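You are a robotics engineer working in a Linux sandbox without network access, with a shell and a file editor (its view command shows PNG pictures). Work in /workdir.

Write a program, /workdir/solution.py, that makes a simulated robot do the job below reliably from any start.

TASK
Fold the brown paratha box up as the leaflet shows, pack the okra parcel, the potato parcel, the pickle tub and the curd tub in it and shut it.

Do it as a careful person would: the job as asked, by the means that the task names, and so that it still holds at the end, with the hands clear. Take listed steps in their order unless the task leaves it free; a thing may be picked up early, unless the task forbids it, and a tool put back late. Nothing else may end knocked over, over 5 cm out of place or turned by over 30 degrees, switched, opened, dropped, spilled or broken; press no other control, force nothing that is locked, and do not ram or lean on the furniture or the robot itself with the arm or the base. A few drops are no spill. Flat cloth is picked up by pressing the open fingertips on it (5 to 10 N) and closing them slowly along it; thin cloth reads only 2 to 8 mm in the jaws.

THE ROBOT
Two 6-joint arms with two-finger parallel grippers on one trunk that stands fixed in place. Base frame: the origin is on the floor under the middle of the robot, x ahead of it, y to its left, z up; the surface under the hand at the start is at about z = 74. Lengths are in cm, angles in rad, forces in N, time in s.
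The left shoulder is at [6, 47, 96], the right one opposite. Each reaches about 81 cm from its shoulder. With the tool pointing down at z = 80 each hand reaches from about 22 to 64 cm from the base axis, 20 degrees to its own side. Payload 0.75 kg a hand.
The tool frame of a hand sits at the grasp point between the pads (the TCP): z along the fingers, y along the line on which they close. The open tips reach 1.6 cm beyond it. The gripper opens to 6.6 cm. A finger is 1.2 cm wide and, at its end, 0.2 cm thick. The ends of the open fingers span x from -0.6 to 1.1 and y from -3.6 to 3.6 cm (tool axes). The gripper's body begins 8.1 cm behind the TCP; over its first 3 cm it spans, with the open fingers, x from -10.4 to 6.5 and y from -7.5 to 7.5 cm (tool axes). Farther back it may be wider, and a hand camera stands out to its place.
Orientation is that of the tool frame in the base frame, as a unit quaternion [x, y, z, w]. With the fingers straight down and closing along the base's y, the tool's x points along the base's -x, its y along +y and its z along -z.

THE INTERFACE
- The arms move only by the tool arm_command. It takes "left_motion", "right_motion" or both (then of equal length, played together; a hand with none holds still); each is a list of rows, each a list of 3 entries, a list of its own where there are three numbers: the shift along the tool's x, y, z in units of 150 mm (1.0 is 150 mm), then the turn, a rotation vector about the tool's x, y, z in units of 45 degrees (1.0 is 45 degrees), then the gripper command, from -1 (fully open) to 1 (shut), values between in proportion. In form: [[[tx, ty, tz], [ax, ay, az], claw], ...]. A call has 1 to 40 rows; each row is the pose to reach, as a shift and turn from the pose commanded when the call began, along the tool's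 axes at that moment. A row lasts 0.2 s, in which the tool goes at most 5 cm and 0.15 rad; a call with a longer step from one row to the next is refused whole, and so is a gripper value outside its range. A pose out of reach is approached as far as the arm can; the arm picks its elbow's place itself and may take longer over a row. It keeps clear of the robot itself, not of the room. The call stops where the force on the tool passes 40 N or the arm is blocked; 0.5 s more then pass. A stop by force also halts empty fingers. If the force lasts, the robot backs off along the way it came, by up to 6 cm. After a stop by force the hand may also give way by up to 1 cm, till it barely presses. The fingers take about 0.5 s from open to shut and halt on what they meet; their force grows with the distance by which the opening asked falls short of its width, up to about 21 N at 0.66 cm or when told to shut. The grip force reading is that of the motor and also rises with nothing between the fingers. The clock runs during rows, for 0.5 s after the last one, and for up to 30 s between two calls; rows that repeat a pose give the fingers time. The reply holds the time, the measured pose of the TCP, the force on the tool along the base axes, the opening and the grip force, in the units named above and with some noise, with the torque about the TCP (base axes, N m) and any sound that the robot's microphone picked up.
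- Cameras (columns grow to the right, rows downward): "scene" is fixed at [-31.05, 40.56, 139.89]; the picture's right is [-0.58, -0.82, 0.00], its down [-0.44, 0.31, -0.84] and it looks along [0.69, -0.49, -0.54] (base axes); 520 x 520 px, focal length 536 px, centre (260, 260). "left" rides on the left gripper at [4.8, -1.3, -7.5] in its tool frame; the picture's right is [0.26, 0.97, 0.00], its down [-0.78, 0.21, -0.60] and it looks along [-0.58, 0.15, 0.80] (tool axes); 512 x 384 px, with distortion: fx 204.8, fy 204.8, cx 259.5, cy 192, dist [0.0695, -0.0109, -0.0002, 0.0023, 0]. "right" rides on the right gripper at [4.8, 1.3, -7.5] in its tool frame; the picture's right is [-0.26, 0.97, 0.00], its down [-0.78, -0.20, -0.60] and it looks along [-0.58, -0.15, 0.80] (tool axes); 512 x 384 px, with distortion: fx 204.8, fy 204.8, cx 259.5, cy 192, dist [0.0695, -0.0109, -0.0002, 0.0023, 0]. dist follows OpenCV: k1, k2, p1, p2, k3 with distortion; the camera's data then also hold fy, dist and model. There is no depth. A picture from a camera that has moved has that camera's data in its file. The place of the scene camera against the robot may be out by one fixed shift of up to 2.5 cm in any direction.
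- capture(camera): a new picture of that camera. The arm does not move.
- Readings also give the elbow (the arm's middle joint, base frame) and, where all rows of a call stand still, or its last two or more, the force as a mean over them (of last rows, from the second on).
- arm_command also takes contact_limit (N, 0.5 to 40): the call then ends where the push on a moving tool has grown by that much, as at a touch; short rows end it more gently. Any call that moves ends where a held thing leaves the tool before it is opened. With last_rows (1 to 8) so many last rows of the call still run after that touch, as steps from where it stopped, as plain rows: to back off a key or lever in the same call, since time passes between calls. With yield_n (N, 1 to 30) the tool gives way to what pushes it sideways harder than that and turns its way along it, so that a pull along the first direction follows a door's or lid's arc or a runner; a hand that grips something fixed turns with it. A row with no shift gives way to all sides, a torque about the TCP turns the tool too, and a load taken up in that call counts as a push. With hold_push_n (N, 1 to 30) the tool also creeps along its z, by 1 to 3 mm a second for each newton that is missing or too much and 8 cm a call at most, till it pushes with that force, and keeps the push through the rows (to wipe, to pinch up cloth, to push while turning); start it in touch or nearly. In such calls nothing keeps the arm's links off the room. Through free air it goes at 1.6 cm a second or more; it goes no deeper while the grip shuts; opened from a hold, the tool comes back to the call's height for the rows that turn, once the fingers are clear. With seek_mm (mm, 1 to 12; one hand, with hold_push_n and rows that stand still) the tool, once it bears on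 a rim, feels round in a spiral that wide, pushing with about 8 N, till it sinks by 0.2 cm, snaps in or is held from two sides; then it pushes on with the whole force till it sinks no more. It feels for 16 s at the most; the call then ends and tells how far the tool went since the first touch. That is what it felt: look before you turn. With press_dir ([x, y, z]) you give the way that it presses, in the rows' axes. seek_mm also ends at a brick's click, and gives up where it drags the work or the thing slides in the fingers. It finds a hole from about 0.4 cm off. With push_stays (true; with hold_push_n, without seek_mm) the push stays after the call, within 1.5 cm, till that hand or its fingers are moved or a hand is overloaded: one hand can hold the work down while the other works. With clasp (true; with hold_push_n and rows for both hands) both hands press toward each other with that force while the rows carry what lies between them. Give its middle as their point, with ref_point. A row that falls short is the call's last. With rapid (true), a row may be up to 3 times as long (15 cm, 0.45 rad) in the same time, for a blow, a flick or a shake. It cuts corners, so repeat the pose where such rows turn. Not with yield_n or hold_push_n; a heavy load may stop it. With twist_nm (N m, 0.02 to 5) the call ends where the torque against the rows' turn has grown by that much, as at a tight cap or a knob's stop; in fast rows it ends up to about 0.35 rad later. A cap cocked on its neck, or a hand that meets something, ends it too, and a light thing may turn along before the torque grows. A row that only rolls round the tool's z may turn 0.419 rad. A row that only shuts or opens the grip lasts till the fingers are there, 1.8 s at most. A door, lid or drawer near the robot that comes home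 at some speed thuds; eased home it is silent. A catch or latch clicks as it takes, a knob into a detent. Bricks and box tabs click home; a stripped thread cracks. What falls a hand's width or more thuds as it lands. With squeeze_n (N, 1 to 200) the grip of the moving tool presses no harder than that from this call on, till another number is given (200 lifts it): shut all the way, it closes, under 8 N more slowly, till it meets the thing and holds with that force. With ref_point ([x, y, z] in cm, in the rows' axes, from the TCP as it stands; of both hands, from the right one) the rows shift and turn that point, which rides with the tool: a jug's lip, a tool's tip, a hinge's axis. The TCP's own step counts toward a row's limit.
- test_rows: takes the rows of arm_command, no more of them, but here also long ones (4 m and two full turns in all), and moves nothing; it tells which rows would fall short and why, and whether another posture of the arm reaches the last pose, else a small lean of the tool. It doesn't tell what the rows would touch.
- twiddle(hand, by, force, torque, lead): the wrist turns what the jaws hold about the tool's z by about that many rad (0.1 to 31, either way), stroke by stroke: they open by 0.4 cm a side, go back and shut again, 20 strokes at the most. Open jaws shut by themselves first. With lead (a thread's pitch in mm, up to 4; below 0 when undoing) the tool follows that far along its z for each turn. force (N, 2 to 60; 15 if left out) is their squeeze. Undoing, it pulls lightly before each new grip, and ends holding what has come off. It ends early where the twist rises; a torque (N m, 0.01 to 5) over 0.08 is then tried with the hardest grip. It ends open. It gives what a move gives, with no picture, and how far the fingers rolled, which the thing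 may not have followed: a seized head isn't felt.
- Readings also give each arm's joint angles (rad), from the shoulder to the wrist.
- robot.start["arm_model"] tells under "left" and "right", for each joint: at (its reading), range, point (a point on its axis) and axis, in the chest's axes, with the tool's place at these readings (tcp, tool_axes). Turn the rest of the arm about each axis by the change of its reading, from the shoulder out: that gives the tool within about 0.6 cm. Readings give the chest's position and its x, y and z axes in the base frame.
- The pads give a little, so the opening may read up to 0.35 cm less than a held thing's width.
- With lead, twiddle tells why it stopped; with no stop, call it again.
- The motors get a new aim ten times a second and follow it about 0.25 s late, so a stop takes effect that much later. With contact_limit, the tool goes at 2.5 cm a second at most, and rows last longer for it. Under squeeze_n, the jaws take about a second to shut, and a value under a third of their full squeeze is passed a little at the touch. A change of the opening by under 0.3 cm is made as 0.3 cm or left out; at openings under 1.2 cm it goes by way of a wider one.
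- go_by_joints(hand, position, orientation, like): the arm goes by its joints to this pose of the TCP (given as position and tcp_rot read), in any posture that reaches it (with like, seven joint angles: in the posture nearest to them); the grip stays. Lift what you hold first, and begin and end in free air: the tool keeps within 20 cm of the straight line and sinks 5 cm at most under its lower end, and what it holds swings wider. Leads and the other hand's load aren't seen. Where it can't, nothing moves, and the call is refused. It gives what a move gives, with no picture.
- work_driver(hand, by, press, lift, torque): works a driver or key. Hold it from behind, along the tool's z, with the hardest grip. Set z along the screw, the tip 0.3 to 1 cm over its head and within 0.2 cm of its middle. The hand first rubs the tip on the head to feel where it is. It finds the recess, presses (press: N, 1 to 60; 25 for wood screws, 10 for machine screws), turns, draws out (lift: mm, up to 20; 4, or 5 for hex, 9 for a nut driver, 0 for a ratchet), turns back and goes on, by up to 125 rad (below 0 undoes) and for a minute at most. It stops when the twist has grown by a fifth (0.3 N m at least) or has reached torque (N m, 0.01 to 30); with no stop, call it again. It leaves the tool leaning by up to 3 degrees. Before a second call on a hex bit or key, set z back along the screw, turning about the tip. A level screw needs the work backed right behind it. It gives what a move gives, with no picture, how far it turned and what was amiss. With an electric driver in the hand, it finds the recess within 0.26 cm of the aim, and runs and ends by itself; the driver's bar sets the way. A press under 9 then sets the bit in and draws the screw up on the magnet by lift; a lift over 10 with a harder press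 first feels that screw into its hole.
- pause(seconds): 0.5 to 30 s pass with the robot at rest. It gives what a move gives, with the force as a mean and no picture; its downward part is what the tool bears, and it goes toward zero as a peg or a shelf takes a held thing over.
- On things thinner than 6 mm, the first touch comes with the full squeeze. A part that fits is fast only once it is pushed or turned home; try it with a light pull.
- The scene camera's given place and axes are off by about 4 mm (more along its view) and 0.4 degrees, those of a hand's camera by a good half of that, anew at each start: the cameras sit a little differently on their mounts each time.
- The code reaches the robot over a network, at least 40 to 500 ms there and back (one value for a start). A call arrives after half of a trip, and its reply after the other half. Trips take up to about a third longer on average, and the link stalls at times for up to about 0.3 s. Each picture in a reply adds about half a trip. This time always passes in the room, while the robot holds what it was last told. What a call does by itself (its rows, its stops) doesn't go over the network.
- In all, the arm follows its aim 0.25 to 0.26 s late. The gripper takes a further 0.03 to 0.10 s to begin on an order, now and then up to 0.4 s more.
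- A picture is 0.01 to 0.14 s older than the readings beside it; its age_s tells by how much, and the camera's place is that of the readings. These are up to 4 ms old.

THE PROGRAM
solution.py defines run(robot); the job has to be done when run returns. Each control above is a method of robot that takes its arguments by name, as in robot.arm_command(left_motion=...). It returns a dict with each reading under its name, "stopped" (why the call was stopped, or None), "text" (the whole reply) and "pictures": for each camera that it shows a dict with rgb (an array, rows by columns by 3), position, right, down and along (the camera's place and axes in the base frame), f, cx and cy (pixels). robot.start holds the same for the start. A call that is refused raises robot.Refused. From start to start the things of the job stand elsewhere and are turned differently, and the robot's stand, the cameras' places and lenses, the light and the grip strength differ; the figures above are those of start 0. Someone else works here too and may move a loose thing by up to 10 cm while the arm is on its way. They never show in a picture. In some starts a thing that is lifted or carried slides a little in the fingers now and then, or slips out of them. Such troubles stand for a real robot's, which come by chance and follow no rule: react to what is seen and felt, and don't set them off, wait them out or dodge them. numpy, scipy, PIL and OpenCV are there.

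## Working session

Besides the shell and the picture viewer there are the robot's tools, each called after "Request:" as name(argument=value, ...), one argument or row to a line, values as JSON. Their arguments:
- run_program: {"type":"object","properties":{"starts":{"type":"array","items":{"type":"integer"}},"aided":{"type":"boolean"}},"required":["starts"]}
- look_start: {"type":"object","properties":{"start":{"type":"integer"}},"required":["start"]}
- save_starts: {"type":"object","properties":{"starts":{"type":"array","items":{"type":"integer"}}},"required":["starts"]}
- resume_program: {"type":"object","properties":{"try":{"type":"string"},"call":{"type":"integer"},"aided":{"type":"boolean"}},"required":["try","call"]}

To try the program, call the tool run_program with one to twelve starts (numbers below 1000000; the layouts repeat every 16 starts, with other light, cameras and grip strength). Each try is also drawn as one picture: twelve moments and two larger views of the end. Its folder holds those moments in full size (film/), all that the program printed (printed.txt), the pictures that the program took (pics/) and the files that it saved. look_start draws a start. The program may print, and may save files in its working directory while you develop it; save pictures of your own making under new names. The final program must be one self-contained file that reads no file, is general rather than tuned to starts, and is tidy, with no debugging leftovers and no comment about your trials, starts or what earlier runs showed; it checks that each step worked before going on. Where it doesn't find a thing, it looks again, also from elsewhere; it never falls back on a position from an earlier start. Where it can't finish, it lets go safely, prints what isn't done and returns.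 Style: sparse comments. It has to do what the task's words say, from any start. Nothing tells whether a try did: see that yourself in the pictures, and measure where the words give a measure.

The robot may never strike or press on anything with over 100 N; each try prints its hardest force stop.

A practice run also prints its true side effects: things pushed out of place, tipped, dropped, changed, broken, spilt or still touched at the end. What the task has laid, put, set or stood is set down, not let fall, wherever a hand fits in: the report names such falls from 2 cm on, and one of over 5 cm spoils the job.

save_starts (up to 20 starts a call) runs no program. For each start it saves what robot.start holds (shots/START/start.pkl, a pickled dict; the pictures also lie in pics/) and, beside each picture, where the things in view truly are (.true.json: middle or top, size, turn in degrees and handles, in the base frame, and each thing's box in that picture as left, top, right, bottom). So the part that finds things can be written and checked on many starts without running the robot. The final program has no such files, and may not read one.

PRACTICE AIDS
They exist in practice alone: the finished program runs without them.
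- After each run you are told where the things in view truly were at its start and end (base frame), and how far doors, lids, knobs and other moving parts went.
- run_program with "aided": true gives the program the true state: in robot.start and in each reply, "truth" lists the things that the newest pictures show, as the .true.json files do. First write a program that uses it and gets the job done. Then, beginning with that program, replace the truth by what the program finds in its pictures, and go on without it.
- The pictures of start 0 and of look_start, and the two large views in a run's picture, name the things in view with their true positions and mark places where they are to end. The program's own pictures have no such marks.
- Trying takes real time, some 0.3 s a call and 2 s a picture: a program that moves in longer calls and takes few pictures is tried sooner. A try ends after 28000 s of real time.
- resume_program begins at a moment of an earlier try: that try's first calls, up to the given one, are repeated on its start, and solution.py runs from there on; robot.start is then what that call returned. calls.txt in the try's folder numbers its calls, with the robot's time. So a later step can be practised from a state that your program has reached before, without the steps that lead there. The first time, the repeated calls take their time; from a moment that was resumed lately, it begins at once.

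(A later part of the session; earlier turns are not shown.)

Request:
run_program(
  starts=[48,50,51,52,53,55,56,57,58,60,62,63],
  aided=true,
)

```text
start 48: the program ran to its end; ended at 137 s after 87 calls; force stops 0; side effects: none; picture: runs/079_start48/film.png
truly, at the start (base frame, cm): brown paratha box middle [30.2, -18.8, 74.1], turned 143.0 degrees; okra parcel middle [43.9, 25.2, 75.6], turned -124.0 degrees; brown paratha box inside top [30.2, -18.9, 74.2], turned 143.0 degrees; potato parcel middle [40.2, 19.5, 75.6], turned -122.0 degrees; pickle tub middle [54.4, 18.8, 75.8], turned -123.0 degrees; curd tub middle [50.5, 12.7, 75.8], turned -123.0 degrees; brown paratha box front wall middle [37.8, -8.8, 74.1], turned to -0.0 degrees (shut 90.0, open 0.0); brown paratha box wall top middle [39.5, -6.5, 74.1], turned to -0.0 degrees (shut 90.0, open 0.0); brown paratha box inner wall middle [41.1, -4.3, 74.1], turned to -0.0 degrees (shut 90.0, open 0.0); brown paratha box right front ear middle [28.1, -1.4, 74.1], turned to -0.0 degrees (shut 90.0, open 0.0); brown paratha box right side middle [20.4, -11.5, 74.1], turned to 0.0 degrees (shut 90.0, open 0.0); brown paratha box left front ear middle [47.6, -16.0, 74.1], turned to -0.0 degrees (shut 90.0, open 0.0); brown paratha box left side middle [40.0, -26.2, 74.1], turned to -0.0 degrees (shut 90.0, open 0.0); brown paratha box back wall middle [22.7, -28.9, 74.1], turned to -0.0 degrees (shut 90.0, open 0.0); order tray middle [46.1, 19.8, 74.6], turned -123.0 degrees; brown paratha box left back ear middle [32.5, -36.1, 74.1], turned to 0.0 degrees (shut 90.0, open 0.0)
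truly, at the end (base frame, cm): brown paratha box middle [30.1, -18.8, 74.1], turned 143.0 degrees; okra parcel middle [43.9, 25.2, 75.6], turned -124.0 degrees; brown paratha box inside top [30.0, -18.9, 74.2], turned 143.0 degrees; potato parcel middle [40.2, 19.5, 75.6], turned -122.0 degrees; pickle tub middle [54.4, 18.8, 75.8], turned -123.0 degrees; curd tub middle [50.5, 12.7, 75.8], turned -123.0 degrees; brown paratha box left side middle [39.7, -26.0, 75.0], turned to 20.9 degrees (shut 90.0, open 0.0); brown paratha box left front ear middle [47.3, -15.9, 75.0], turned to 0.0 degrees (shut 90.0, open 0.0); brown paratha box left back ear middle [32.2, -36.0, 75.0], turned to 0.1 degrees (shut 90.0, open 0.0); brown paratha box front wall middle [37.6, -8.8, 74.1], turned to 0.0 degrees (shut 90.0, open 0.0); brown paratha box wall top middle [39.3, -6.5, 74.1], turned to -0.0 degrees (shut 90.0, open 0.0); brown paratha box back wall middle [22.6, -28.9, 74.1], turned to 0.1 degrees (shut 90.0, open 0.0); brown paratha box inner wall middle [41.0, -4.3, 74.1], turned to -0.0 degrees (shut 90.0, open 0.0); leaflet middle [65.1, -26.7, 87.3], turned -83.0 degrees; brown paratha box right side middle [20.4, -11.5, 74.7], turned to 12.2 degrees (shut 90.0, open 0.0); brown paratha box right front ear middle [28.0, -1.4, 74.6], turned to 0.0 degrees (shut 90.0, open 0.0)
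truly, parts that move: brown paratha box front wall turns from 90 (shut) to 0 (open) degrees: -0 at the start, -0 to 0.1 on the way, 0 at the end; brown paratha box wall top turns from 90 (shut) to 0 (open) degrees: -0 at the start, -0 to -0 on the way, -0 at the end; brown paratha box inner wall turns from 90 (shut) to 0 (open) degrees: -0 at the start, -0 to -0 on the way, -0 at the end; brown paratha box right front ear turns from 90 (shut) to 0 (open) degrees: -0 at the start, -0 to -0 on the way, 0 at the end; brown paratha box right side turns from 90 (shut) to 0 (open) degrees: 0 at the start, 0 to 12.2 on the way, 12.2 at the end; brown paratha box left front ear turns from 90 (shut) to 0 (open) degrees: -0 at the start, -0 to -0 on the way, 0 at the end; brown paratha box left side turns from 90 (shut) to 0 (open) degrees: -0 at the start, -0 to 47.7 on the way, 20.9 at the end; brown paratha box back wall turns from 90 (shut) to 0 (open) degrees: -0 at the start, -0 to 0.2 on the way, 0.1 at the end

start 50: the program ran to its end; ended at 374 s after 200 calls; force stops 1, the hardest at 40 N; side effects: none; picture: runs/079_start50/film.png
truly, at the start (base frame, cm): brown paratha box middle [34.7, -37.1, 74.1], turned -177.0 degrees; okra parcel middle [44.2, 1.4, 75.6], turned 99.0 degrees; brown paratha box inside top [34.7, -37.2, 74.2], turned -177.0 degrees; potato parcel middle [43.0, 8.1, 75.6], turned 101.0 degrees; pickle tub middle [32.1, -1.0, 75.8], turned 100.0 degrees; curd tub middle [30.8, 6.1, 75.8], turned 100.0 degrees; order tray middle [38.9, 3.9, 74.6], turned 100.0 degrees; brown paratha box left side middle [46.9, -36.5, 74.1], turned to 0.0 degrees (shut 90.0, open 0.0); leaflet middle [64.8, -30.0, 87.3],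 turned -89.0 degrees; brown paratha box left front ear middle [46.2, -23.8, 74.1], turned to -0.0 degrees (shut 90.0, open 0.0); brown paratha box front wall middle [34.0, -24.6, 74.1], turned to -0.0 degrees (shut 90.0, open 0.0); brown paratha box wall top middle [33.9, -21.7, 74.1], turned to -0.0 degrees (shut 90.0, open 0.0); brown paratha box inner wall middle [33.7, -18.9, 74.1], turned to -0.0 degrees (shut 90.0, open 0.0); brown paratha box left back ear middle [47.6, -48.9, 74.1], turned to 0.0 degrees (shut 90.0, open 0.0); brown paratha box back wall middle [35.4, -49.7, 74.1], turned to -0.0 degrees (shut 90.0, open 0.0); brown paratha box right side middle [22.5, -37.8, 74.1], turned to 0.0 degrees (shut 90.0, open 0.0)
truly, at the end (base frame, cm): brown paratha box middle [36.1, -33.6, 74.1], turned -175.0 degrees; okra parcel middle [44.2, 1.4, 75.6], turned 99.0 degrees; brown paratha box inside top [36.2, -33.7, 74.2], turned -175.0 degrees; potato parcel middle [43.0, 8.1, 75.6], turned 101.0 degrees; pickle tub middle [32.1, -1.0, 75.8], turned 100.0 degrees; curd tub middle [30.8, 6.1, 75.8], turned 100.0 degrees; brown paratha box lid flap middle [39.0, -69.9, 74.9], turned to 20.0 degrees (shut 90.0, open 0.0); brown paratha box lid middle [38.1, -58.3, 74.1], turned to 0.0 degrees (shut 90.0, open 0.0); brown paratha box left lid wing middle [49.4, -57.7, 74.1], turned to 0.3 degrees (shut 90.0, open 0.0); brown paratha box right lid wing middle [26.8, -59.5, 74.3], turned to 5.8 degrees (shut 90.0, open 0.0); brown paratha box back wall middle [37.1, -46.1, 74.1], turned to -0.0 degrees (shut 90.0, open 0.0); brown paratha box left back ear middle [49.1, -45.1, 75.0], turned to 0.3 degrees (shut 90.0, open 0.0); brown paratha box right back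 ear middle [25.1, -47.0, 74.9], turned to 0.0 degrees (shut 90.0, open 0.0); brown paratha box left side middle [48.2, -32.6, 75.0], turned to 20.5 degrees (shut 90.0, open 0.0); brown paratha box right side middle [24.1, -34.5, 74.9], turned to 18.8 degrees (shut 90.0, open 0.0)
truly, parts that move: brown paratha box left side turns from 90 (shut) to 0 (open) degrees: 0 at the start, 0 to 49 on the way, 20.5 at the end; brown paratha box left front ear turns from 90 (shut) to 0 (open) degrees: -0 at the start, -0 to 0.4 on the way, 0.3 at the end; brown paratha box front wall turns from 90 (shut) to 0 (open) degrees: -0 at the start, -0 to 0.2 on the way, 0 at the end; brown paratha box wall top turns from 90 (shut) to 0 (open) degrees: -0 at the start, -0.1 to -0 on the way, -0 at the end; brown paratha box inner wall turns from 90 (shut) to 0 (open) degrees: -0 at the start, -0 to -0 on the way, -0 at the end; brown paratha box left back ear turns from 90 (shut) to 0 (open) degrees: 0 at the start, 0 to 0.4 on the way, 0.3 at the end; brown paratha box back wall turns from 90 (shut) to 0 (open) degrees: -0 at the start, -0.1 to 0.2 on the way, -0 at the end; brown paratha box right side turns from 90 (shut) to 0 (open) degrees: 0 at the start, 0 to 47.2 on the way, 18.8 at the end

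start 51: the program ran to its end; ended at 238 s after 128 calls; force stops 0; side effects: none; picture: runs/079_start51/film.png
truly, at the start (base frame, cm): brown paratha box middle [36.4, -29.6, 74.1], turned -166.0 degrees; okra parcel middle [37.1, 1.5, 75.6], turned 24.0 degrees; brown paratha box inside top [36.4, -29.8, 74.2], turned -166.0 degrees; potato parcel middle [43.2, 4.3, 75.6], turned 26.0 degrees; pickle tub middle [31.7, 12.6, 75.8], turned 25.0 degrees; curd tub middle [38.3, 15.6, 75.8], turned 25.0 degrees; brown paratha box front wall middle [33.4, -17.4, 74.1], turned to -0.0 degrees (shut 90.0, open 0.0); brown paratha box wall top middle [32.7, -14.7, 74.1], turned to -0.0 degrees (shut 90.0, open 0.0); brown paratha box inner wall middle [32.1, -11.9, 74.1], turned to 0.0 degrees (shut 90.0, open 0.0); brown paratha box left front ear middle [45.2, -14.5, 74.1], turned to -0.0 degrees (shut 90.0, open 0.0); brown paratha box left side middle [48.2, -26.8, 74.1], turned to 0.0 degrees (shut 90.0, open 0.0); brown paratha box right front ear middle [21.6, -20.2, 74.1], turned to -0.0 degrees (shut 90.0, open 0.0); brown paratha box right side middle [24.5, -32.5, 74.1], turned to 0.0 degrees (shut 90.0, open 0.0); order tray middle [38.1, 7.3, 74.6], turned 25.0 degrees; brown paratha box back wall middle [39.3, -41.9, 74.1], turned to -0.0 degrees (shut 90.0, open 0.0); brown paratha box left back ear middle [51.1, -38.9, 74.1], turned to 0.0 degrees (shut 90.0, open 0.0)
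truly, at the end (base frame, cm): brown paratha box middle [37.0, -39.5, 74.1], turned -165.0 degrees; okra parcel middle [37.1, 1.5, 75.6], turned 24.0 degrees; brown paratha box inside top [37.0, -39.6, 74.2], turned -165.0 degrees; potato parcel middle [43.2, 4.3, 75.6], turned 26.0 degrees; pickle tub middle [31.7, 12.6, 75.8], turned 25.0 degrees; curd tub middle [38.3, 15.6, 75.8], turned 25.0 degrees; brown paratha box lid flap middle [46.4, -74.6, 75.0], turned to 23.5 degrees (shut 90.0, open 0.0); brown paratha box lid middle [43.4, -63.4, 74.1], turned to 0.1 degrees (shut 90.0, open 0.0); brown paratha box right lid wing middle [32.6, -66.7, 74.6], turned to 13.4 degrees (shut 90.0, open 0.0); brown paratha box left lid wing middle [54.4, -60.9, 74.1], turned to 0.2 degrees (shut 90.0, open 0.0); brown paratha box back wall middle [40.2, -51.6, 74.1], turned to -0.2 degrees (shut 90.0, open 0.0); brown paratha box left back ear middle [51.8, -48.4, 75.0], turned to 0.4 degrees (shut 90.0, open 0.0); brown paratha box right back ear middle [28.6, -54.6, 74.8], turned to 0.1 degrees (shut 90.0, open 0.0); okra tiffin tier middle [37.3, 62.5, 76.4], turned -90.0 degrees; brown paratha box left side middle [48.7, -36.4, 75.0], turned to 19.5 degrees (shut 90.0, open 0.0); brown paratha box right side middle [25.3, -42.6, 74.8], turned to 16.4 degrees (shut 90.0, open 0.0)
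truly, parts that move: brown paratha box front wall turns from 90 (shut) to 0 (open) degrees: -0 at the start, -0 to 0.2 on the way, 0 at the end; brown paratha box wall top turns from 90 (shut) to 0 (open) degrees: -0 at the start, -0.2 to -0 on the way, -0 at the end; brown paratha box inner wall turns from 90 (shut) to 0 (open) degrees: 0 at the start, 0 to 0 on the way, -0 at the end; brown paratha box left front ear turns from 90 (shut) to 0 (open) degrees: -0 at the start, -0 to 0.3 on the way, -0 at the end; brown paratha box left side turns from 90 (shut) to 0 (open) degrees: 0 at the start, 0 to 48.2 on the way, 19.5 at the end; brown paratha box right front ear turns from 90 (shut) to 0 (open) degrees: -0 at the start, -0 to 0.1 on the way, 0 at the end; brown paratha box right side turns from 90 (shut) to 0 (open) degrees: 0 at the start, 0 to 42.6 on the way, 16.4 at the end; brown paratha box back wall turns from 90 (shut) to 0 (open) degrees: -0 at the start, -0.3 to 0.3 on the way, -0.2 at the end

start 52: the program ran to its end; ended at 224 s after 135 calls; force stops 0; side effects: none; picture: runs/079_start52/film.png
truly, at the start (base frame, cm): brown paratha box middle [43.6, -25.6, 74.1], turned 175.0 degrees; okra parcel middle [63.8, 14.5, 75.6], turned 148.0 degrees; brown paratha box inside top [43.6, -25.7, 74.2], turned 175.0 degrees; potato parcel middle [58.0, 18.1, 75.6], turned 150.0 degrees; pickle tub middle [57.5, 3.9, 75.8], turned 149.0 degrees; curd tub middle [51.4, 7.7, 75.8], turned 149.0 degrees; brown paratha box right front ear middle [32.6, -11.9, 74.1], turned to -0.0 degrees (shut 90.0, open 0.0); brown paratha box right side middle [31.4, -24.5, 74.1], turned to 0.0 degrees (shut 90.0, open 0.0); brown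 paratha box front wall middle [44.7, -13.1, 74.1], turned to -0.0 degrees (shut 90.0, open 0.0); brown paratha box wall top middle [45.0, -10.2, 74.1], turned to -0.0 degrees (shut 90.0, open 0.0); brown paratha box inner wall middle [45.2, -7.5, 74.1], turned to -0.0 degrees (shut 90.0, open 0.0); brown paratha box right back ear middle [30.4, -36.9, 74.1], turned to 0.0 degrees (shut 90.0, open 0.0); brown paratha box left front ear middle [56.9, -14.1, 74.1], turned to -0.0 degrees (shut 90.0, open 0.0); brown paratha box back wall middle [42.5, -38.1, 74.1], turned to -0.0 degrees (shut 90.0, open 0.0); order tray middle [58.4, 12.2, 74.6], turned 149.0 degrees; brown paratha box left side middle [55.8, -26.7, 74.1], turned to 0.0 degrees (shut 90.0, open 0.0)
truly, at the end (base frame, cm): brown paratha box middle [48.5, -25.5, 74.1], turned 176.0 degrees; brown paratha box inside top [48.5, -25.6, 74.2], turned 176.0 degrees; pickle tub middle [57.5, 3.9, 75.8], turned 149.0 degrees; curd tub middle [51.4, 7.7, 75.8], turned 149.0 degrees; brown paratha box lid flap middle [46.0, -61.8, 75.0], turned to 23.9 degrees (shut 90.0, open 0.0); brown paratha box lid middle [46.8, -50.2, 74.1], turned to 0.0 degrees (shut 90.0, open 0.0); brown paratha box left lid wing middle [57.9, -51.4, 74.9], turned to 23.0 degrees (shut 90.0, open 0.0); brown paratha box right lid wing middle [35.5, -49.8, 74.6], turned to 14.0 degrees (shut 90.0, open 0.0); brown paratha box back wall middle [47.7, -38.1, 74.1], turned to -0.1 degrees (shut 90.0, open 0.0); brown paratha box left back ear middle [59.6, -38.8, 75.0], turned to 0.4 degrees (shut 90.0, open 0.0); brown paratha box right back ear middle [35.6, -37.1, 74.8], turned to 0.1 degrees (shut 90.0, open 0.0); brown paratha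 box left side middle [60.6, -26.4, 75.0], turned to 20.2 degrees (shut 90.0, open 0.0); brown paratha box right side middle [36.5, -24.7, 74.8], turned to 15.7 degrees (shut 90.0, open 0.0)
truly, parts that move: brown paratha box right front ear turns from 90 (shut) to 0 (open) degrees: -0 at the start, -0 to 0.4 on the way, 0.2 at the end; brown paratha box right side turns from 90 (shut) to 0 (open) degrees: 0 at the start, 0 to 40.8 on the way, 15.7 at the end; brown paratha box front wall turns from 90 (shut) to 0 (open) degrees: -0 at the start, -0 to 0.3 on the way, 0.2 at the end; brown paratha box wall top turns from 90 (shut) to 0 (open) degrees: -0 at the start, -0.1 to -0 on the way, -0.1 at the end; brown paratha box inner wall turns from 90 (shut) to 0 (open) degrees: -0 at the start, -0.1 to -0 on the way, -0.1 at the end; brown paratha box right back ear turns from 90 (shut) to 0 (open) degrees: 0 at the start, 0 to 0.3 on the way, 0.1 at the end; brown paratha box left front ear turns from 90 (shut) to 0 (open) degrees: -0 at the start, -0.1 to 0.5 on the way, -0.1 at the end; brown paratha box back wall turns from 90 (shut) to 0 (open) degrees: -0 at the start, -0.3 to 0.1 on the way, -0.1 at the end

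start 53: the program ran to its end; ended at 285 s after 182 calls; force stops 0; side effects: none; picture: runs/079_start53/film.png
truly, at the start (base frame, cm): brown paratha box middle [49.7, -27.2, 74.1], turned -171.0 degrees; okra parcel middle [58.0, 9.8, 75.6], turned 136.0 degrees; brown paratha box inside top [49.8, -27.3, 74.2], turned -171.0 degrees; potato parcel middle [53.0, 14.5, 75.6], turned 138.0 degrees; pickle tub middle [49.8, 0.7, 75.8], turned 137.0 degrees; curd tub middle [44.5, 5.5, 75.8], turned 137.0 degrees; okra tiffin tier middle [52.3, 62.5, 76.4], turned -90.0 degrees; dal tiffin tier middle [53.3, 75.5, 76.4], turned -90.0 degrees; brown paratha box right side middle [37.7, -29.2, 74.1], turned to 0.0 degrees (shut 90.0, open 0.0); brown paratha box right front ear middle [35.7, -16.7, 74.1], turned to -0.0 degrees (shut 90.0, open 0.0); brown paratha box front wall middle [47.7, -14.8, 74.1], turned to -0.0 degrees (shut 90.0, open 0.0); brown paratha box wall top middle [47.3, -12.0, 74.1], turned to -0.0 degrees (shut 90.0, open 0.0); brown paratha box right back ear middle [39.7, -41.5, 74.1], turned to 0.0 degrees (shut 90.0, open 0.0); tiffin lid middle [64.6, 60.5, 75.3], turned -90.0 degrees; brown paratha box inner wall middle [46.9, -9.2, 74.1], turned to -0.0 degrees (shut 90.0, open 0.0); brown paratha box back wall middle [51.7, -39.6, 74.1], turned to -0.0 degrees (shut 90.0, open 0.0)
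truly, at the end (base frame, cm): brown paratha box middle [45.1, -39.3, 74.1], turned -169.0 degrees; okra parcel middle [58.0, 9.8, 75.6], turned 136.0 degrees; brown paratha box inside top [45.1, -39.4, 74.2], turned -169.0 degrees; potato parcel middle [53.0, 14.5, 75.6], turned 138.0 degrees; pickle tub middle [49.8, 0.7, 75.8], turned 137.0 degrees; curd tub middle [44.5, 5.5, 75.8], turned 137.0 degrees; brown paratha box lid flap middle [52.2, -75.1, 74.8], turned to 19.0 degrees (shut 90.0, open 0.0); brown paratha box lid middle [49.9, -63.6, 74.1], turned to 0.1 degrees (shut 90.0, open 0.0); brown paratha box left lid wing middle [61.1, -61.8, 74.1], turned to 0.3 degrees (shut 90.0, open 0.0); brown paratha box right lid wing middle [39.2, -66.1, 75.2], turned to 31.3 degrees (shut 90.0, open 0.0); brown paratha box back wall middle [47.5, -51.6, 74.1], turned to -0.1 degrees (shut 90.0, open 0.0); brown paratha box left back ear middle [59.3, -49.2, 75.0], turned to 0.2 degrees (shut 90.0, open 0.0); brown paratha box right back ear middle [35.6, -53.9, 74.6], turned to -0.0 degrees (shut 90.0, open 0.0); brown paratha box left side middle [56.9, -37.0, 75.0], turned to 20.7 degrees (shut 90.0, open 0.0); brown paratha box right side middle [33.2, -41.7, 74.6], turned to 11.9 degrees (shut 90.0, open 0.0)
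truly, parts that move: brown paratha box right side turns from 90 (shut) to 0 (open) degrees: 0 at the start, 0 to 42.2 on the way, 11.9 at the end; brown paratha box right front ear turns from 90 (shut) to 0 (open) degrees: -0 at the start, -0 to 0.2 on the way, 0.1 at the end; brown paratha box front wall turns from 90 (shut) to 0 (open) degrees: -0 at the start, -0 to 0.2 on the way, 0 at the end; brown paratha box wall top turns from 90 (shut) to 0 (open) degrees: -0 at the start, -0.1 to -0 on the way, -0.1 at the end; brown paratha box right back ear turns from 90 (shut) to 0 (open) degrees: 0 at the start, 0 to 0.1 on the way, -0 at the end; brown paratha box inner wall turns from 90 (shut) to 0 (open) degrees: -0 at the start, -0 to -0 on the way, -0 at the end; brown paratha box back wall turns from 90 (shut) to 0 (open) degrees: -0 at the start, -0.6 to 0.4 on the way, -0.1 at the end; brown paratha box left side turns from 90 (shut) to 0 (open) degrees: 0 at the start, 0 to 50.4 on the way, 20.7 at the end

start 55: the program ran to its end; ended at 222 s after 119 calls; force stops 0; side effects: none; picture: runs/079_start55/film.png
truly, at the start (base frame, cm): brown paratha box middle [33.8, -26.0, 74.1], turned 155.0 degrees; okra parcel middle [48.6, 15.2, 75.6], turned 179.0 degrees; brown paratha box inside top [33.8, -26.1, 74.2], turned 155.0 degrees; potato parcel middle [41.8, 15.3, 75.6], turned -179.0 degrees; pickle tub middle [48.7, 2.9, 75.8], turned 180.0 degrees; curd tub middle [41.5, 3.0, 75.8], turned 180.0 degrees; brown paratha box front wall middle [39.1, -14.6, 74.1], turned to -0.0 degrees (shut 90.0, open 0.0); brown paratha box left side middle [44.9, -31.1, 74.1], turned to -0.0 degrees (shut 90.0, open 0.0); brown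 paratha box wall top middle [40.3, -12.0, 74.1], turned to -0.0 degrees (shut 90.0, open 0.0); brown paratha box left front ear middle [50.2, -19.6, 74.1], turned to -0.0 degrees (shut 90.0, open 0.0); brown paratha box inner wall middle [41.5, -9.5, 74.1], turned to -0.0 degrees (shut 90.0, open 0.0); brown paratha box right side middle [22.7, -20.9, 74.1], turned to 0.0 degrees (shut 90.0, open 0.0); brown paratha box back wall middle [28.5, -37.4, 74.1], turned to -0.0 degrees (shut 90.0, open 0.0); brown paratha box right front ear middle [28.1, -9.4, 74.1], turned to -0.0 degrees (shut 90.0, open 0.0); brown paratha box left back ear middle [39.6, -42.5, 74.1], turned to 0.0 degrees (shut 90.0, open 0.0); order tray middle [45.2, 10.5, 74.6], turned 180.0 degrees
truly, at the end (base frame, cm): brown paratha box middle [41.8, -25.0, 74.1], turned 157.0 degrees; okra parcel middle [48.6, 15.2, 75.6], turned 179.0 degrees; brown paratha box inside top [41.7, -25.1, 74.2], turned 157.0 degrees; potato parcel middle [41.8, 15.3, 75.6], turned -179.0 degrees; pickle tub middle [48.7, 2.9, 75.8], turned 180.0 degrees; curd tub middle [41.5, 3.0, 75.8], turned 180.0 degrees; brown paratha box lid flap middle [27.5, -58.5, 74.8], turned to 18.6 degrees (shut 90.0, open 0.0); brown paratha box lid middle [32.1, -47.8, 74.1], turned to -0.0 degrees (shut 90.0, open 0.0); brown paratha box left lid wing middle [42.2, -52.5, 74.9], turned to 23.5 degrees (shut 90.0, open 0.0); brown paratha box right lid wing middle [21.5, -43.7, 74.1], turned to 0.2 degrees (shut 90.0, open 0.0); brown paratha box back wall middle [36.8, -36.5, 74.1], turned to 0.0 degrees (shut 90.0, open 0.0); brown paratha box left back ear middle [48.0, -41.2, 74.8], turned to 0.3 degrees (shut 90.0,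 open 0.0); brown paratha box right back ear middle [25.8, -31.8, 75.0], turned to 0.2 degrees (shut 90.0, open 0.0); okra tiffin tier middle [42.3, 62.5, 76.4], turned -90.0 degrees; brown paratha box left side middle [52.9, -29.7, 74.8], turned to 16.4 degrees (shut 90.0, open 0.0); brown paratha box right side middle [30.7, -20.2, 75.0], turned to 19.3 degrees (shut 90.0, open 0.0)
truly, parts that move: brown paratha box front wall turns from 90 (shut) to 0 (open) degrees: -0 at the start, -0 to 0.2 on the way, 0.1 at the end; brown paratha box left side turns from 90 (shut) to 0 (open) degrees: -0 at the start, -0 to 16.4 on the way, 16.4 at the end; brown paratha box wall top turns from 90 (shut) to 0 (open) degrees: -0 at the start, -0.1 to -0 on the way, -0.1 at the end; brown paratha box left front ear turns from 90 (shut) to 0 (open) degrees: -0 at the start, -0 to 0.4 on the way, 0.4 at the end; brown paratha box inner wall turns from 90 (shut) to 0 (open) degrees: -0 at the start, -0.1 to -0 on the way, -0.1 at the end; brown paratha box right side turns from 90 (shut) to 0 (open) degrees: 0 at the start, 0 to 47.4 on the way, 19.3 at the end; brown paratha box back wall turns from 90 (shut) to 0 (open) degrees: -0 at the start, -0.1 to 0.2 on the way, 0 at the end; brown paratha box right front ear turns from 90 (shut) to 0 (open) degrees: -0 at the start, -0 to 0.3 on the way, 0.1 at the end

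start 56: the program ran to its end; ended at 346 s after 214 calls; force stops 1, the hardest at 40 N; side effects: none; picture: runs/079_start56/film.png
truly, at the start (base frame, cm): brown paratha box middle [42.5, -11.5, 74.1], turned 164.0 degrees; okra parcel middle [57.1, 20.8, 75.7], turned 146.0 degrees; brown paratha box inside top [42.5, -11.6, 74.2], turned 164.0 degrees; potato parcel middle [51.4, 24.6, 75.7], turned 148.0 degrees; pickle tub middle [50.6, 10.4, 76.0], turned 147.0 degrees; curd tub middle [44.6, 14.4, 76.0], turned 147.0 degrees; order tray middle [51.7, 18.7, 74.8], turned 147.0 degrees; brown paratha box right side middle [30.7, -8.2, 74.1], turned to 0.0 degrees (shut 90.0, open 0.0); brown paratha box right front ear middle [34.2, 3.9, 74.1], turned to -0.0 degrees (shut 90.0, open 0.0); brown paratha box inner wall middle [47.4, 6.0, 74.1], turned to -0.0 degrees (shut 90.0, open 0.0); brown paratha box wall top middle [46.6, 3.3, 74.1], turned to -0.0 degrees (shut 90.0, open 0.0); brown paratha box right back ear middle [27.4, -20.3, 74.1], turned to 0.0 degrees (shut 90.0, open 0.0); brown paratha box front wall middle [45.9, 0.6, 74.1], turned to -0.0 degrees (shut 90.0, open 0.0); brown paratha box back wall middle [39.1, -23.6, 74.1], turned to 0.0 degrees (shut 90.0, open 0.0); brown paratha box right lid wing middle [24.8, -32.7, 74.1], turned to 0.0 degrees (shut 90.0, open 0.0); brown paratha box left side middle [54.3, -14.8, 74.1], turned to 0.0 degrees (shut 90.0, open 0.0)
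truly, at the end (base frame, cm): brown paratha box middle [42.4, -23.7, 74.1], turned 169.0 degrees; okra parcel middle [56.4, 20.5, 75.6], turned 143.0 degrees; brown paratha box inside top [42.4, -23.8, 74.2], turned 169.0 degrees; potato parcel middle [50.9, 24.5, 75.6], turned 145.0 degrees; pickle tub middle [49.3, 10.5, 75.8], turned 144.0 degrees; curd tub middle [43.5, 14.8, 75.8], turned 144.0 degrees; brown paratha box lid flap middle [35.4, -59.4, 75.0], turned to 22.7 degrees (shut 90.0, open 0.0); brown paratha box lid middle [37.7, -48.0, 74.1], turned to 0.0 degrees (shut 90.0, open 0.0); brown paratha box left lid wing middle [48.5, -50.5, 75.0], turned to 24.5 degrees (shut 90.0, open 0.0); brown paratha box right lid wing middle [26.6, -46.2, 74.9], turned to 23.2 degrees (shut 90.0, open 0.0); brown paratha box back wall middle [40.0, -36.0, 74.1], turned to -0.0 degrees (shut 90.0, open 0.0); brown paratha box left back ear middle [51.8, -38.2, 75.0], turned to 0.3 degrees (shut 90.0, open 0.0); brown paratha box right back ear middle [28.2, -33.6, 75.0], turned to 0.0 degrees (shut 90.0, open 0.0); order tray middle [50.8, 18.6, 74.6], turned 144.0 degrees; brown paratha box left side middle [54.2, -26.0, 75.0], turned to 20.0 degrees (shut 90.0, open 0.0); brown paratha box right side middle [30.6, -21.4, 75.0], turned to 20.9 degrees (shut 90.0, open 0.0)
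truly, parts that move: brown paratha box right side turns from 90 (shut) to 0 (open) degrees: 0 at the start, 0 to 51.3 on the way, 20.9 at the end; brown paratha box right front ear turns from 90 (shut) to 0 (open) degrees: -0 at the start, -0.3 to 0.1 on the way, -0.3 at the end; brown paratha box inner wall turns from 90 (shut) to 0 (open) degrees: -0 at the start, -0.1 to -0 on the way, -0 at the end; brown paratha box wall top turns from 90 (shut) to 0 (open) degrees: -0 at the start, -0.1 to -0 on the way, -0 at the end; brown paratha box right back ear turns from 90 (shut) to 0 (open) degrees: 0 at the start, 0 to 0.1 on the way, 0 at the end; brown paratha box front wall turns from 90 (shut) to 0 (open) degrees: -0 at the start, -0 to 0.2 on the way, 0 at the end; brown paratha box back wall turns from 90 (shut) to 0 (open) degrees: 0 at the start, -0.2 to 0.2 on the way, -0 at the end; brown paratha box right lid wing turns from 90 (shut) to 0 (open) degrees: 0 at the start, 0 to 54 on the way, 23.2 at the end

start 57: the program ran to its end; ended at 212 s after 136 calls; force stops 0; side effects: none; picture: runs/079_start57/film.png
truly, at the start (base frame, cm): brown paratha box middle [27.0, -28.3, 74.1], turned 167.0 degrees; okra parcel middle [51.3, 7.6, 75.6], turned 110.0 degrees; brown paratha box inside top [27.0, -28.4, 74.2], turned 167.0 degrees; potato parcel middle [48.8, 13.9, 75.6], turned 112.0 degrees; pickle tub middle [39.9, 2.9, 75.8], turned 111.0 degrees; curd tub middle [37.3, 9.6, 75.8], turned 111.0 degrees; brown paratha box left front ear middle [41.8, -18.8, 74.1], turned to -0.0 degrees (shut 90.0, open 0.0); brown paratha box front wall middle [29.9, -16.0, 74.1], turned to -0.0 degrees (shut 90.0, open 0.0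); brown paratha box wall top middle [30.6, -13.3, 74.1], turned to -0.0 degrees (shut 90.0, open 0.0); brown paratha box left side middle [38.9, -31.1, 74.1], turned to 0.0 degrees (shut 90.0, open 0.0); brown paratha box inner wall middle [31.2, -10.6, 74.1], turned to -0.0 degrees (shut 90.0, open 0.0); order tray middle [45.6, 9.0, 74.6], turned 111.0 degrees; brown paratha box left back ear middle [35.9, -43.3, 74.1], turned to 0.0 degrees (shut 90.0, open 0.0); brown paratha box back wall middle [24.1, -40.5, 74.1], turned to -0.0 degrees (shut 90.0, open 0.0); leaflet middle [64.8, -31.6, 87.3], turned -88.0 degrees; brown paratha box left lid wing middle [32.2, -55.4, 74.1], turned to 0.0 degrees (shut 90.0, open 0.0)
truly, at the end (base frame, cm): brown paratha box middle [37.2, -30.2, 74.1], turned 165.0 degrees; okra parcel middle [51.3, 7.6, 75.6], turned 110.0 degrees; brown paratha box inside top [37.2, -30.3, 74.2], turned 165.0 degrees; potato parcel middle [48.8, 13.9, 75.6], turned 112.0 degrees; pickle tub middle [39.9, 2.9, 75.8], turned 111.0 degrees; curd tub middle [37.3, 9.6, 75.8], turned 111.0 degrees; brown paratha box lid flap middle [27.5, -65.3, 74.8], turned to 17.5 degrees (shut 90.0, open 0.0); brown paratha box lid middle [30.6, -54.0, 74.1], turned to 0.0 degrees (shut 90.0, open 0.0); brown paratha box left lid wing middle [41.3, -57.4, 74.8], turned to 20.3 degrees (shut 90.0, open 0.0); brown paratha box back wall middle [33.8, -42.3, 74.1], turned to -0.0 degrees (shut 90.0, open 0.0); brown paratha box left back ear middle [45.5, -45.4, 74.9], turned to 0.4 degrees (shut 90.0, open 0.0); brown paratha box left side middle [48.8, -33.4, 74.9], turned to 17.4 degrees (shut 90.0, open 0.0); brown paratha box right side middle [25.4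, -26.9, 74.5], turned to 8.3 degrees (shut 90.0, open 0.0); order tray middle [45.6, 9.0, 74.6], turned 111.0 degrees
truly, parts that move: brown paratha box left front ear turns from 90 (shut) to 0 (open) degrees: -0 at the start, -0 to 0.4 on the way, -0 at the end; brown paratha box front wall turns from 90 (shut) to 0 (open) degrees: -0 at the start, -0 to 0.2 on the way, 0 at the end; brown paratha box wall top turns from 90 (shut) to 0 (open) degrees: -0 at the start, -0.1 to -0 on the way, -0 at the end; brown paratha box left side turns from 90 (shut) to 0 (open) degrees: 0 at the start, 0 to 42.8 on the way, 17.4 at the end; brown paratha box inner wall turns from 90 (shut) to 0 (open) degrees: -0 at the start, -0 to -0 on the way, -0 at the end; brown paratha box left back ear turns from 90 (shut) to 0 (open) degrees: 0 at the start, 0 to 0.5 on the way, 0.4 at the end; brown paratha box back wall turns from 90 (shut) to 0 (open) degrees: -0 at the start, -1 to 0.2 on the way, -0 at the end; brown paratha box left lid wing turns from 90 (shut) to 0 (open) degrees: 0 at the start, 0 to 38.8 on the way, 20.3 at the end

start 58: the program ran to its end; ended at 268 s after 146 calls; force stops 1, the hardest at 40 N; side effects: none; picture: runs/079_start58/film.png
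truly, at the start (base frame, cm): brown paratha box middle [33.1, -27.6, 74.1], turned 152.0 degrees; okra parcel middle [41.5, 15.8, 75.6], turned -102.0 degrees; brown paratha box inside top [33.1, -27.7, 74.2], turned 152.0 degrees; potato parcel middle [40.1, 9.2, 75.6], turned -100.0 degrees; pickle tub middle [53.6, 13.6, 75.8], turned -101.0 degrees; curd tub middle [52.1, 6.5, 75.8], turned -101.0 degrees; order tray middle [45.5, 11.6, 74.6], turned -101.0 degrees; brown paratha box right front ear middle [28.3, -10.7, 74.1], turned to -0.0 degrees (shut 90.0, open 0.0); brown paratha box front wall middle [39.0, -16.5, 74.1], turned to -0.0 degrees (shut 90.0, open 0.0); brown paratha box wall top middle [40.4, -14.0, 74.1], turned to -0.0 degrees (shut 90.0, open 0.0); brown paratha box inner wall middle [41.7, -11.5, 74.1], turned to -0.0 degrees (shut 90.0, open 0.0); brown paratha box right side middle [22.4, -21.9, 74.1], turned to 0.0 degrees (shut 90.0, open 0.0); brown paratha box left front ear middle [49.8, -22.1, 74.1], turned to -0.0 degrees (shut 90.0, open 0.0); brown paratha box left side middle [43.9, -33.3, 74.1], turned to 0.0 degrees (shut 90.0, open 0.0); brown paratha box right back ear middle [16.5, -32.9, 74.1], turned to 0.0 degrees (shut 90.0, open 0.0); brown paratha box back wall middle [27.3, -38.7, 74.1], turned to -0.0 degrees (shut 90.0, open 0.0)
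truly, at the end (base frame, cm): brown paratha box middle [41.6, -18.2, 74.1], turned 152.0 degrees; okra parcel middle [41.5, 15.9, 75.6], turned -102.0 degrees; brown paratha box inside top [41.5, -18.3, 74.2], turned 152.0 degrees; potato parcel middle [40.2, 9.3, 75.6], turned -100.0 degrees; pickle tub middle [53.6, 13.7, 75.8], turned -101.0 degrees; curd tub middle [52.2, 6.6, 75.8], turned -101.0 degrees; brown paratha box lid flap middle [24.4, -50.4, 74.8], turned to 17.6 degrees (shut 90.0, open 0.0); brown paratha box lid middle [29.9, -40.0, 74.1], turned to 0.0 degrees (shut 90.0, open 0.0); brown paratha box left lid wing middle [39.7, -45.7, 74.3], turned to 5.4 degrees (shut 90.0, open 0.0); brown paratha box right lid wing middle [19.7, -35.0, 74.1], turned to 0.3 degrees (shut 90.0, open 0.0); brown paratha box back wall middle [35.7, -29.3, 74.1], turned to -0.1 degrees (shut 90.0, open 0.0); brown paratha box left back ear middle [46.3, -34.9, 74.9], turned to 0.2 degrees (shut 90.0, open 0.0); brown paratha box right back ear middle [25.0, -23.5, 74.4], turned to 0.3 degrees (shut 90.0, open 0.0); okra tiffin tier middle [37.3, 62.5, 76.4], turned -90.0 degrees; brown paratha box left side middle [52.2, -23.9, 74.9], turned to 18.7 degrees (shut 90.0, open 0.0); brown paratha box right side middle [30.8, -12.5, 74.4], turned to 5.6 degrees (shut 90.0, open 0.0)
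truly, parts that move: brown paratha box right front ear turns from 90 (shut) to 0 (open) degrees: -0 at the start, -0 to 0.3 on the way, 0.2 at the end; brown paratha box front wall turns from 90 (shut) to 0 (open) degrees: -0 at the start, -0 to 0.2 on the way, 0 at the end; brown paratha box wall top turns from 90 (shut) to 0 (open) degrees: -0 at the start, -0.1 to 0.1 on the way, 0.1 at the end; brown paratha box inner wall turns from 90 (shut) to 0 (open) degrees: -0 at the start, -0.1 to -0 on the way, -0.1 at the end; brown paratha box right side turns from 90 (shut) to 0 (open) degrees: 0 at the start, 0 to 8.9 on the way, 5.6 at the end; brown paratha box left front ear turns from 90 (shut) to 0 (open) degrees: -0 at the start, -0 to 0.2 on the way, -0 at the end; brown paratha box left side turns from 90 (shut) to 0 (open) degrees: 0 at the start, 0 to 46.9 on the way, 18.7 at the end; brown paratha box right back ear turns from 90 (shut) to 0 (open) degrees: 0 at the start, 0 to 0.4 on the way, 0.3 at the end

start 60: the program ran to its end; ended at 332 s after 219 calls; force stops 1, the hardest at 40 N; side effects: none; picture: runs/079_start60/film.png
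truly, at the start (base frame, cm): brown paratha box middle [27.9, -9.9, 74.1], turned 164.0 degrees; okra parcel middle [41.0, 19.6, 75.6], turned 84.0 degrees; brown paratha box inside top [27.9, -10.1, 74.2], turned 164.0 degrees; potato parcel middle [41.6, 26.4, 75.6], turned 86.0 degrees; pickle tub middle [28.7, 20.6, 75.8], turned 85.0 degrees; curd tub middle [29.4, 27.7, 75.8], turned 85.0 degrees; brown paratha box front wall middle [31.3, 2.2, 74.1], turned to -0.0 degrees (shut 90.0, open 0.0); brown paratha box left front ear middle [43.1, -1.1, 74.1], turned to -0.0 degrees (shut 90.0, open 0.0); brown paratha box wall top middle [32.1, 4.9, 74.1], turned to -0.0 degrees (shut 90.0, open 0.0); brown paratha box inner wall middle [32.8, 7.6, 74.1], turned to -0.0 degrees (shut 90.0, open 0.0); brown paratha box left side middle [39.7, -13.3, 74.1], turned to 0.0 degrees (shut 90.0, open 0.0); brown paratha box back wall middle [24.5, -22.0, 74.1], turned to -0.0 degrees (shut 90.0, open 0.0); brown paratha box left back ear middle [36.2, -25.3, 74.1], turned to 0.0 degrees (shut 90.0, open 0.0); order tray middle [36.5, 23.4, 74.6], turned 85.0 degrees; leaflet middle [65.5, -22.2, 87.3], turned -84.0 degrees; brown paratha box lid middle [21.2, -33.8, 74.1], turned to 0.0 degrees (shut 90.0, open 0.0)
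truly, at the end (base frame, cm): brown paratha box middle [37.2, -11.2, 74.1], turned 170.0 degrees; okra parcel middle [41.0, 19.6, 75.6], turned 84.0 degrees; brown paratha box inside top [37.2, -11.4, 74.2], turned 170.0 degrees; potato parcel middle [41.6, 26.4, 75.6], turned 86.0 degrees; pickle tub middle [28.7, 20.6, 75.8], turned 85.0 degrees; curd tub middle [29.4, 27.7, 75.8], turned 85.0 degrees; brown paratha box lid flap middle [31.0, -47.1, 75.0], turned to 23.6 degrees (shut 90.0, open 0.0); brown paratha box lid middle [33.0, -35.6, 74.1], turned to -0.0 degrees (shut 90.0, open 0.0); brown paratha box left lid wing middle [43.9, -37.9, 74.9], turned to 22.4 degrees (shut 90.0, open 0.0); brown paratha box right lid wing middle [21.7, -34.1, 74.1], turned to 0.2 degrees (shut 90.0, open 0.0); brown paratha box back wall middle [35.1, -23.6, 74.1], turned to 0.0 degrees (shut 90.0, open 0.0); brown paratha box left back ear middle [46.9, -25.6, 75.0], turned to 0.1 degrees (shut 90.0, open 0.0); brown paratha box right back ear middle [23.1, -21.5, 74.5], turned to 0.1 degrees (shut 90.0, open 0.0); order tray middle [36.5, 23.4, 74.6], turned 85.0 degrees; brown paratha box left side middle [49.1, -13.3, 75.0], turned to 19.6 degrees (shut 90.0, open 0.0); leaflet middle [65.5, -22.2, 87.3], turned -84.0 degrees
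truly, parts that move: brown paratha box front wall turns from 90 (shut) to 0 (open) degrees: -0 at the start, -0 to 0.3 on the way, 0.1 at the end; brown paratha box left front ear turns from 90 (shut) to 0 (open) degrees: -0 at the start, -0 to 1.8 on the way, 1 at the end; brown paratha box wall top turns from 90 (shut) to 0 (open) degrees: -0 at the start, -0.1 to -0 on the way, -0.1 at the end; brown paratha box inner wall turns from 90 (shut) to 0 (open) degrees: -0 at the start, -0 to -0 on the way, -0 at the end; brown paratha box left side turns from 90 (shut) to 0 (open) degrees: 0 at the start, 0 to 19.8 on the way, 19.6 at the end; brown paratha box back wall turns from 90 (shut) to 0 (open) degrees: -0 at the start, -0.2 to 0.2 on the way, 0 at the end; brown paratha box left back ear turns from 90 (shut) to 0 (open) degrees: 0 at the start, 0 to 0.1 on the way, 0.1 at the end; brown paratha box lid turns from 90 (shut) to 0 (open) degrees: 0 at the start, -0.2 to 0.2 on the way, -0 at the end

start 62: the program ran to its end; ended at 308 s after 163 calls; force stops 0; side effects: none; picture: runs/079_start62/film.png
truly, at the start (base frame, cm): brown paratha box middle [33.2, -23.1, 74.1], turned -172.0 degrees; okra parcel middle [40.9, 17.0, 75.6], turned -87.0 degrees; brown paratha box inside top [33.2, -23.2, 74.2], turned -172.0 degrees; potato parcel middle [41.4, 10.2, 75.6], turned -85.0 degrees; pickle tub middle [53.2, 18.0, 75.8], turned -86.0 degrees; curd tub middle [53.7, 10.8, 75.8], turned -86.0 degrees; brown paratha box left side middle [45.3, -21.4, 74.1], turned to 0.0 degrees (shut 90.0, open 0.0); brown paratha box front wall middle [31.4, -10.7, 74.1], turned to -0.0 degrees (shut 90.0, open 0.0); brown paratha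 box left front ear middle [43.4, -8.9, 74.1], turned to -0.0 degrees (shut 90.0, open 0.0); brown paratha box wall top middle [31.0, -7.9, 74.1], turned to -0.0 degrees (shut 90.0, open 0.0); brown paratha box inner wall middle [30.6, -5.1, 74.1], turned to -0.0 degrees (shut 90.0, open 0.0); brown paratha box back wall middle [35.0, -35.6, 74.1], turned to -0.0 degrees (shut 90.0, open 0.0); brown paratha box right side middle [21.1, -24.9, 74.1], turned to 0.0 degrees (shut 90.0, open 0.0); brown paratha box left back ear middle [47.0, -33.7, 74.1], turned to 0.0 degrees (shut 90.0, open 0.0); order tray middle [45.9, 13.9, 74.6], turned -86.0 degrees; brown paratha box right front ear middle [19.3, -12.4, 74.1], turned to -0.0 degrees (shut 90.0, open 0.0)
truly, at the end (base frame, cm): brown paratha box middle [39.1, -18.8, 74.1], turned -170.0 degrees; okra parcel middle [40.9, 17.0, 75.6], turned -87.0 degrees; brown paratha box inside top [39.1, -18.9, 74.2], turned -170.0 degrees; potato parcel middle [41.4, 10.2, 75.6], turned -85.0 degrees; pickle tub middle [53.2, 18.0, 75.8], turned -86.0 degrees; curd tub middle [53.7, 10.8, 75.8], turned -86.0 degrees; brown paratha box lid flap middle [45.1, -54.7, 75.0], turned to 24.6 degrees (shut 90.0, open 0.0); brown paratha box lid middle [43.2, -43.2, 74.1], turned to 0.0 degrees (shut 90.0, open 0.0); brown paratha box left lid wing middle [54.3, -41.8, 74.9], turned to 21.7 degrees (shut 90.0, open 0.0); brown paratha box right lid wing middle [32.2, -45.5, 74.9], turned to 21.8 degrees (shut 90.0, open 0.0); brown paratha box back wall middle [41.1, -31.2, 74.1], turned to -0.1 degrees (shut 90.0, open 0.0); brown paratha box left back ear middle [53.0, -29.1, 75.0], turned to 0.2 degrees (shut 90.0, open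 0.0); brown paratha box right back ear middle [29.2, -33.1, 74.9], turned to 0.0 degrees (shut 90.0, open 0.0); leaflet middle [69.7, -34.6, 87.3], turned -86.0 degrees; okra tiffin tier middle [42.3, 62.5, 76.4], turned -90.0 degrees; brown paratha box left side middle [51.0, -16.8, 75.0], turned to 19.6 degrees (shut 90.0, open 0.0)
truly, parts that move: brown paratha box left side turns from 90 (shut) to 0 (open) degrees: 0 at the start, 0 to 47 on the way, 19.6 at the end; brown paratha box front wall turns from 90 (shut) to 0 (open) degrees: -0 at the start, -0 to 0.2 on the way, -0 at the end; brown paratha box left front ear turns from 90 (shut) to 0 (open) degrees: -0 at the start, -0 to 0.4 on the way, -0 at the end; brown paratha box wall top turns from 90 (shut) to 0 (open) degrees: -0 at the start, -0.1 to -0 on the way, -0 at the end; brown paratha box inner wall turns from 90 (shut) to 0 (open) degrees: -0 at the start, -0 to -0 on the way, -0 at the end; brown paratha box back wall turns from 90 (shut) to 0 (open) degrees: -0 at the start, -0.2 to 0.2 on the way, -0.1 at the end; brown paratha box right side turns from 90 (shut) to 0 (open) degrees: 0 at the start, 0 to 44.3 on the way, 17.5 at the end; brown paratha box left back ear turns from 90 (shut) to 0 (open) degrees: 0 at the start, 0 to 0.3 on the way, 0.2 at the end

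start 63: the program ran to its end; ended at 278 s after 147 calls; force stops 1, the hardest at 40 N; side effects: none; picture: runs/079_start63/film.png
truly, at the start (base frame, cm): brown paratha box middle [35.1, -20.5, 74.1], turned -175.0 degrees; okra parcel middle [49.2, 15.7, 75.6], turned 96.0 degrees; brown paratha box inside top [35.1, -20.6, 74.2], turned -175.0 degrees; potato parcel middle [48.3, 22.5, 75.6], turned 98.0 degrees; pickle tub middle [37.0, 14.0, 75.8], turned 97.0 degrees; curd tub middle [36.1, 21.1, 75.8], turned 97.0 degrees; brown paratha box wall top middle [33.8, -5.1, 74.1], turned to -0.0 degrees (shut 90.0, open 0.0); brown paratha box inner wall middle [33.6, -2.3, 74.1], turned to -0.0 degrees (shut 90.0, open 0.0); brown paratha box front wall middle [34.1, -7.9, 74.1], turned to -0.0 degrees (shut 90.0, open 0.0); brown paratha box right front ear middle [21.9, -8.9, 74.1], turned to -0.0 degrees (shut 90.0, open 0.0); order tray middle [44.0, 18.5, 74.6], turned 97.0 degrees; brown paratha box right side middle [22.9, -21.5, 74.1], turned to 0.0 degrees (shut 90.0, open 0.0); brown paratha box left front ear middle [46.2, -6.9, 74.1], turned to -0.0 degrees (shut 90.0, open 0.0); brown paratha box left side middle [47.3, -19.5, 74.1], turned to 0.0 degrees (shut 90.0, open 0.0); brown paratha box back wall middle [36.1, -33.0, 74.1], turned to -0.0 degrees (shut 90.0, open 0.0); brown paratha box right back ear middle [24.0, -33.9, 74.1], turned to 0.0 degrees (shut 90.0, open 0.0)
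truly, at the end (base frame, cm): brown paratha box middle [33.3, -13.9, 74.1], turned -175.0 degrees; okra parcel middle [49.2, 15.7, 75.6], turned 96.0 degrees; brown paratha box inside top [33.3, -14.0, 74.2], turned -175.0 degrees; potato parcel middle [48.3, 22.5, 75.6], turned 98.0 degrees; pickle tub middle [37.0, 14.0, 75.8], turned 97.0 degrees; curd tub middle [36.1, 21.1, 75.8], turned 97.0 degrees; brown paratha box lid flap middle [36.5, -50.2, 74.8], turned to 19.3 degrees (shut 90.0, open 0.0); brown paratha box lid middle [35.5, -38.6, 74.1], turned to 0.0 degrees (shut 90.0, open 0.0); brown paratha box left lid wing middle [46.6, -38.0, 75.0], turned to 24.0 degrees (shut 90.0, open 0.0); brown paratha box right lid wing middle [24.3, -40.0, 74.8], turned to 19.5 degrees (shut 90.0, open 0.0); brown paratha box back wall middle [34.4, -26.4, 74.1], turned to -0.0 degrees (shut 90.0, open 0.0); brown paratha box left back ear middle [46.4, -25.3, 75.0], turned to 0.1 degrees (shut 90.0, open 0.0); brown paratha box right back ear middle [22.3, -27.4, 74.4], turned to -0.0 degrees (shut 90.0, open 0.0); order tray middle [44.0, 18.5, 74.6], turned 97.0 degrees; leaflet middle [65.4, -23.6, 87.3], turned -90.0 degrees; brown paratha box left side middle [45.3, -12.8, 75.0], turned to 19.8 degrees (shut 90.0, open 0.0)
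truly, parts that move: brown paratha box wall top turns from 90 (shut) to 0 (open) degrees: -0 at the start, -0.1 to -0 on the way, -0.1 at the end; brown paratha box inner wall turns from 90 (shut) to 0 (open) degrees: -0 at the start, -0 to -0 on the way, 0 at the end; brown paratha box front wall turns from 90 (shut) to 0 (open) degrees: -0 at the start, -0 to 0.2 on the way, 0.1 at the end; brown paratha box right front ear turns from 90 (shut) to 0 (open) degrees: -0 at the start, -0 to 0.1 on the way, -0 at the end; brown paratha box right side turns from 90 (shut) to 0 (open) degrees: 0 at the start, 0 to 8.5 on the way, 6.2 at the end; brown paratha box left front ear turns from 90 (shut) to 0 (open) degrees: -0 at the start, -0.2 to 0.2 on the way, -0.2 at the end; brown paratha box left side turns from 90 (shut) to 0 (open) degrees: 0 at the start, 0 to 48.1 on the way, 19.8 at the end; brown paratha box back wall turns from 90 (shut) to 0 (open) degrees: -0 at the start, -0.8 to 0.1 on the way, -0 at the end
```

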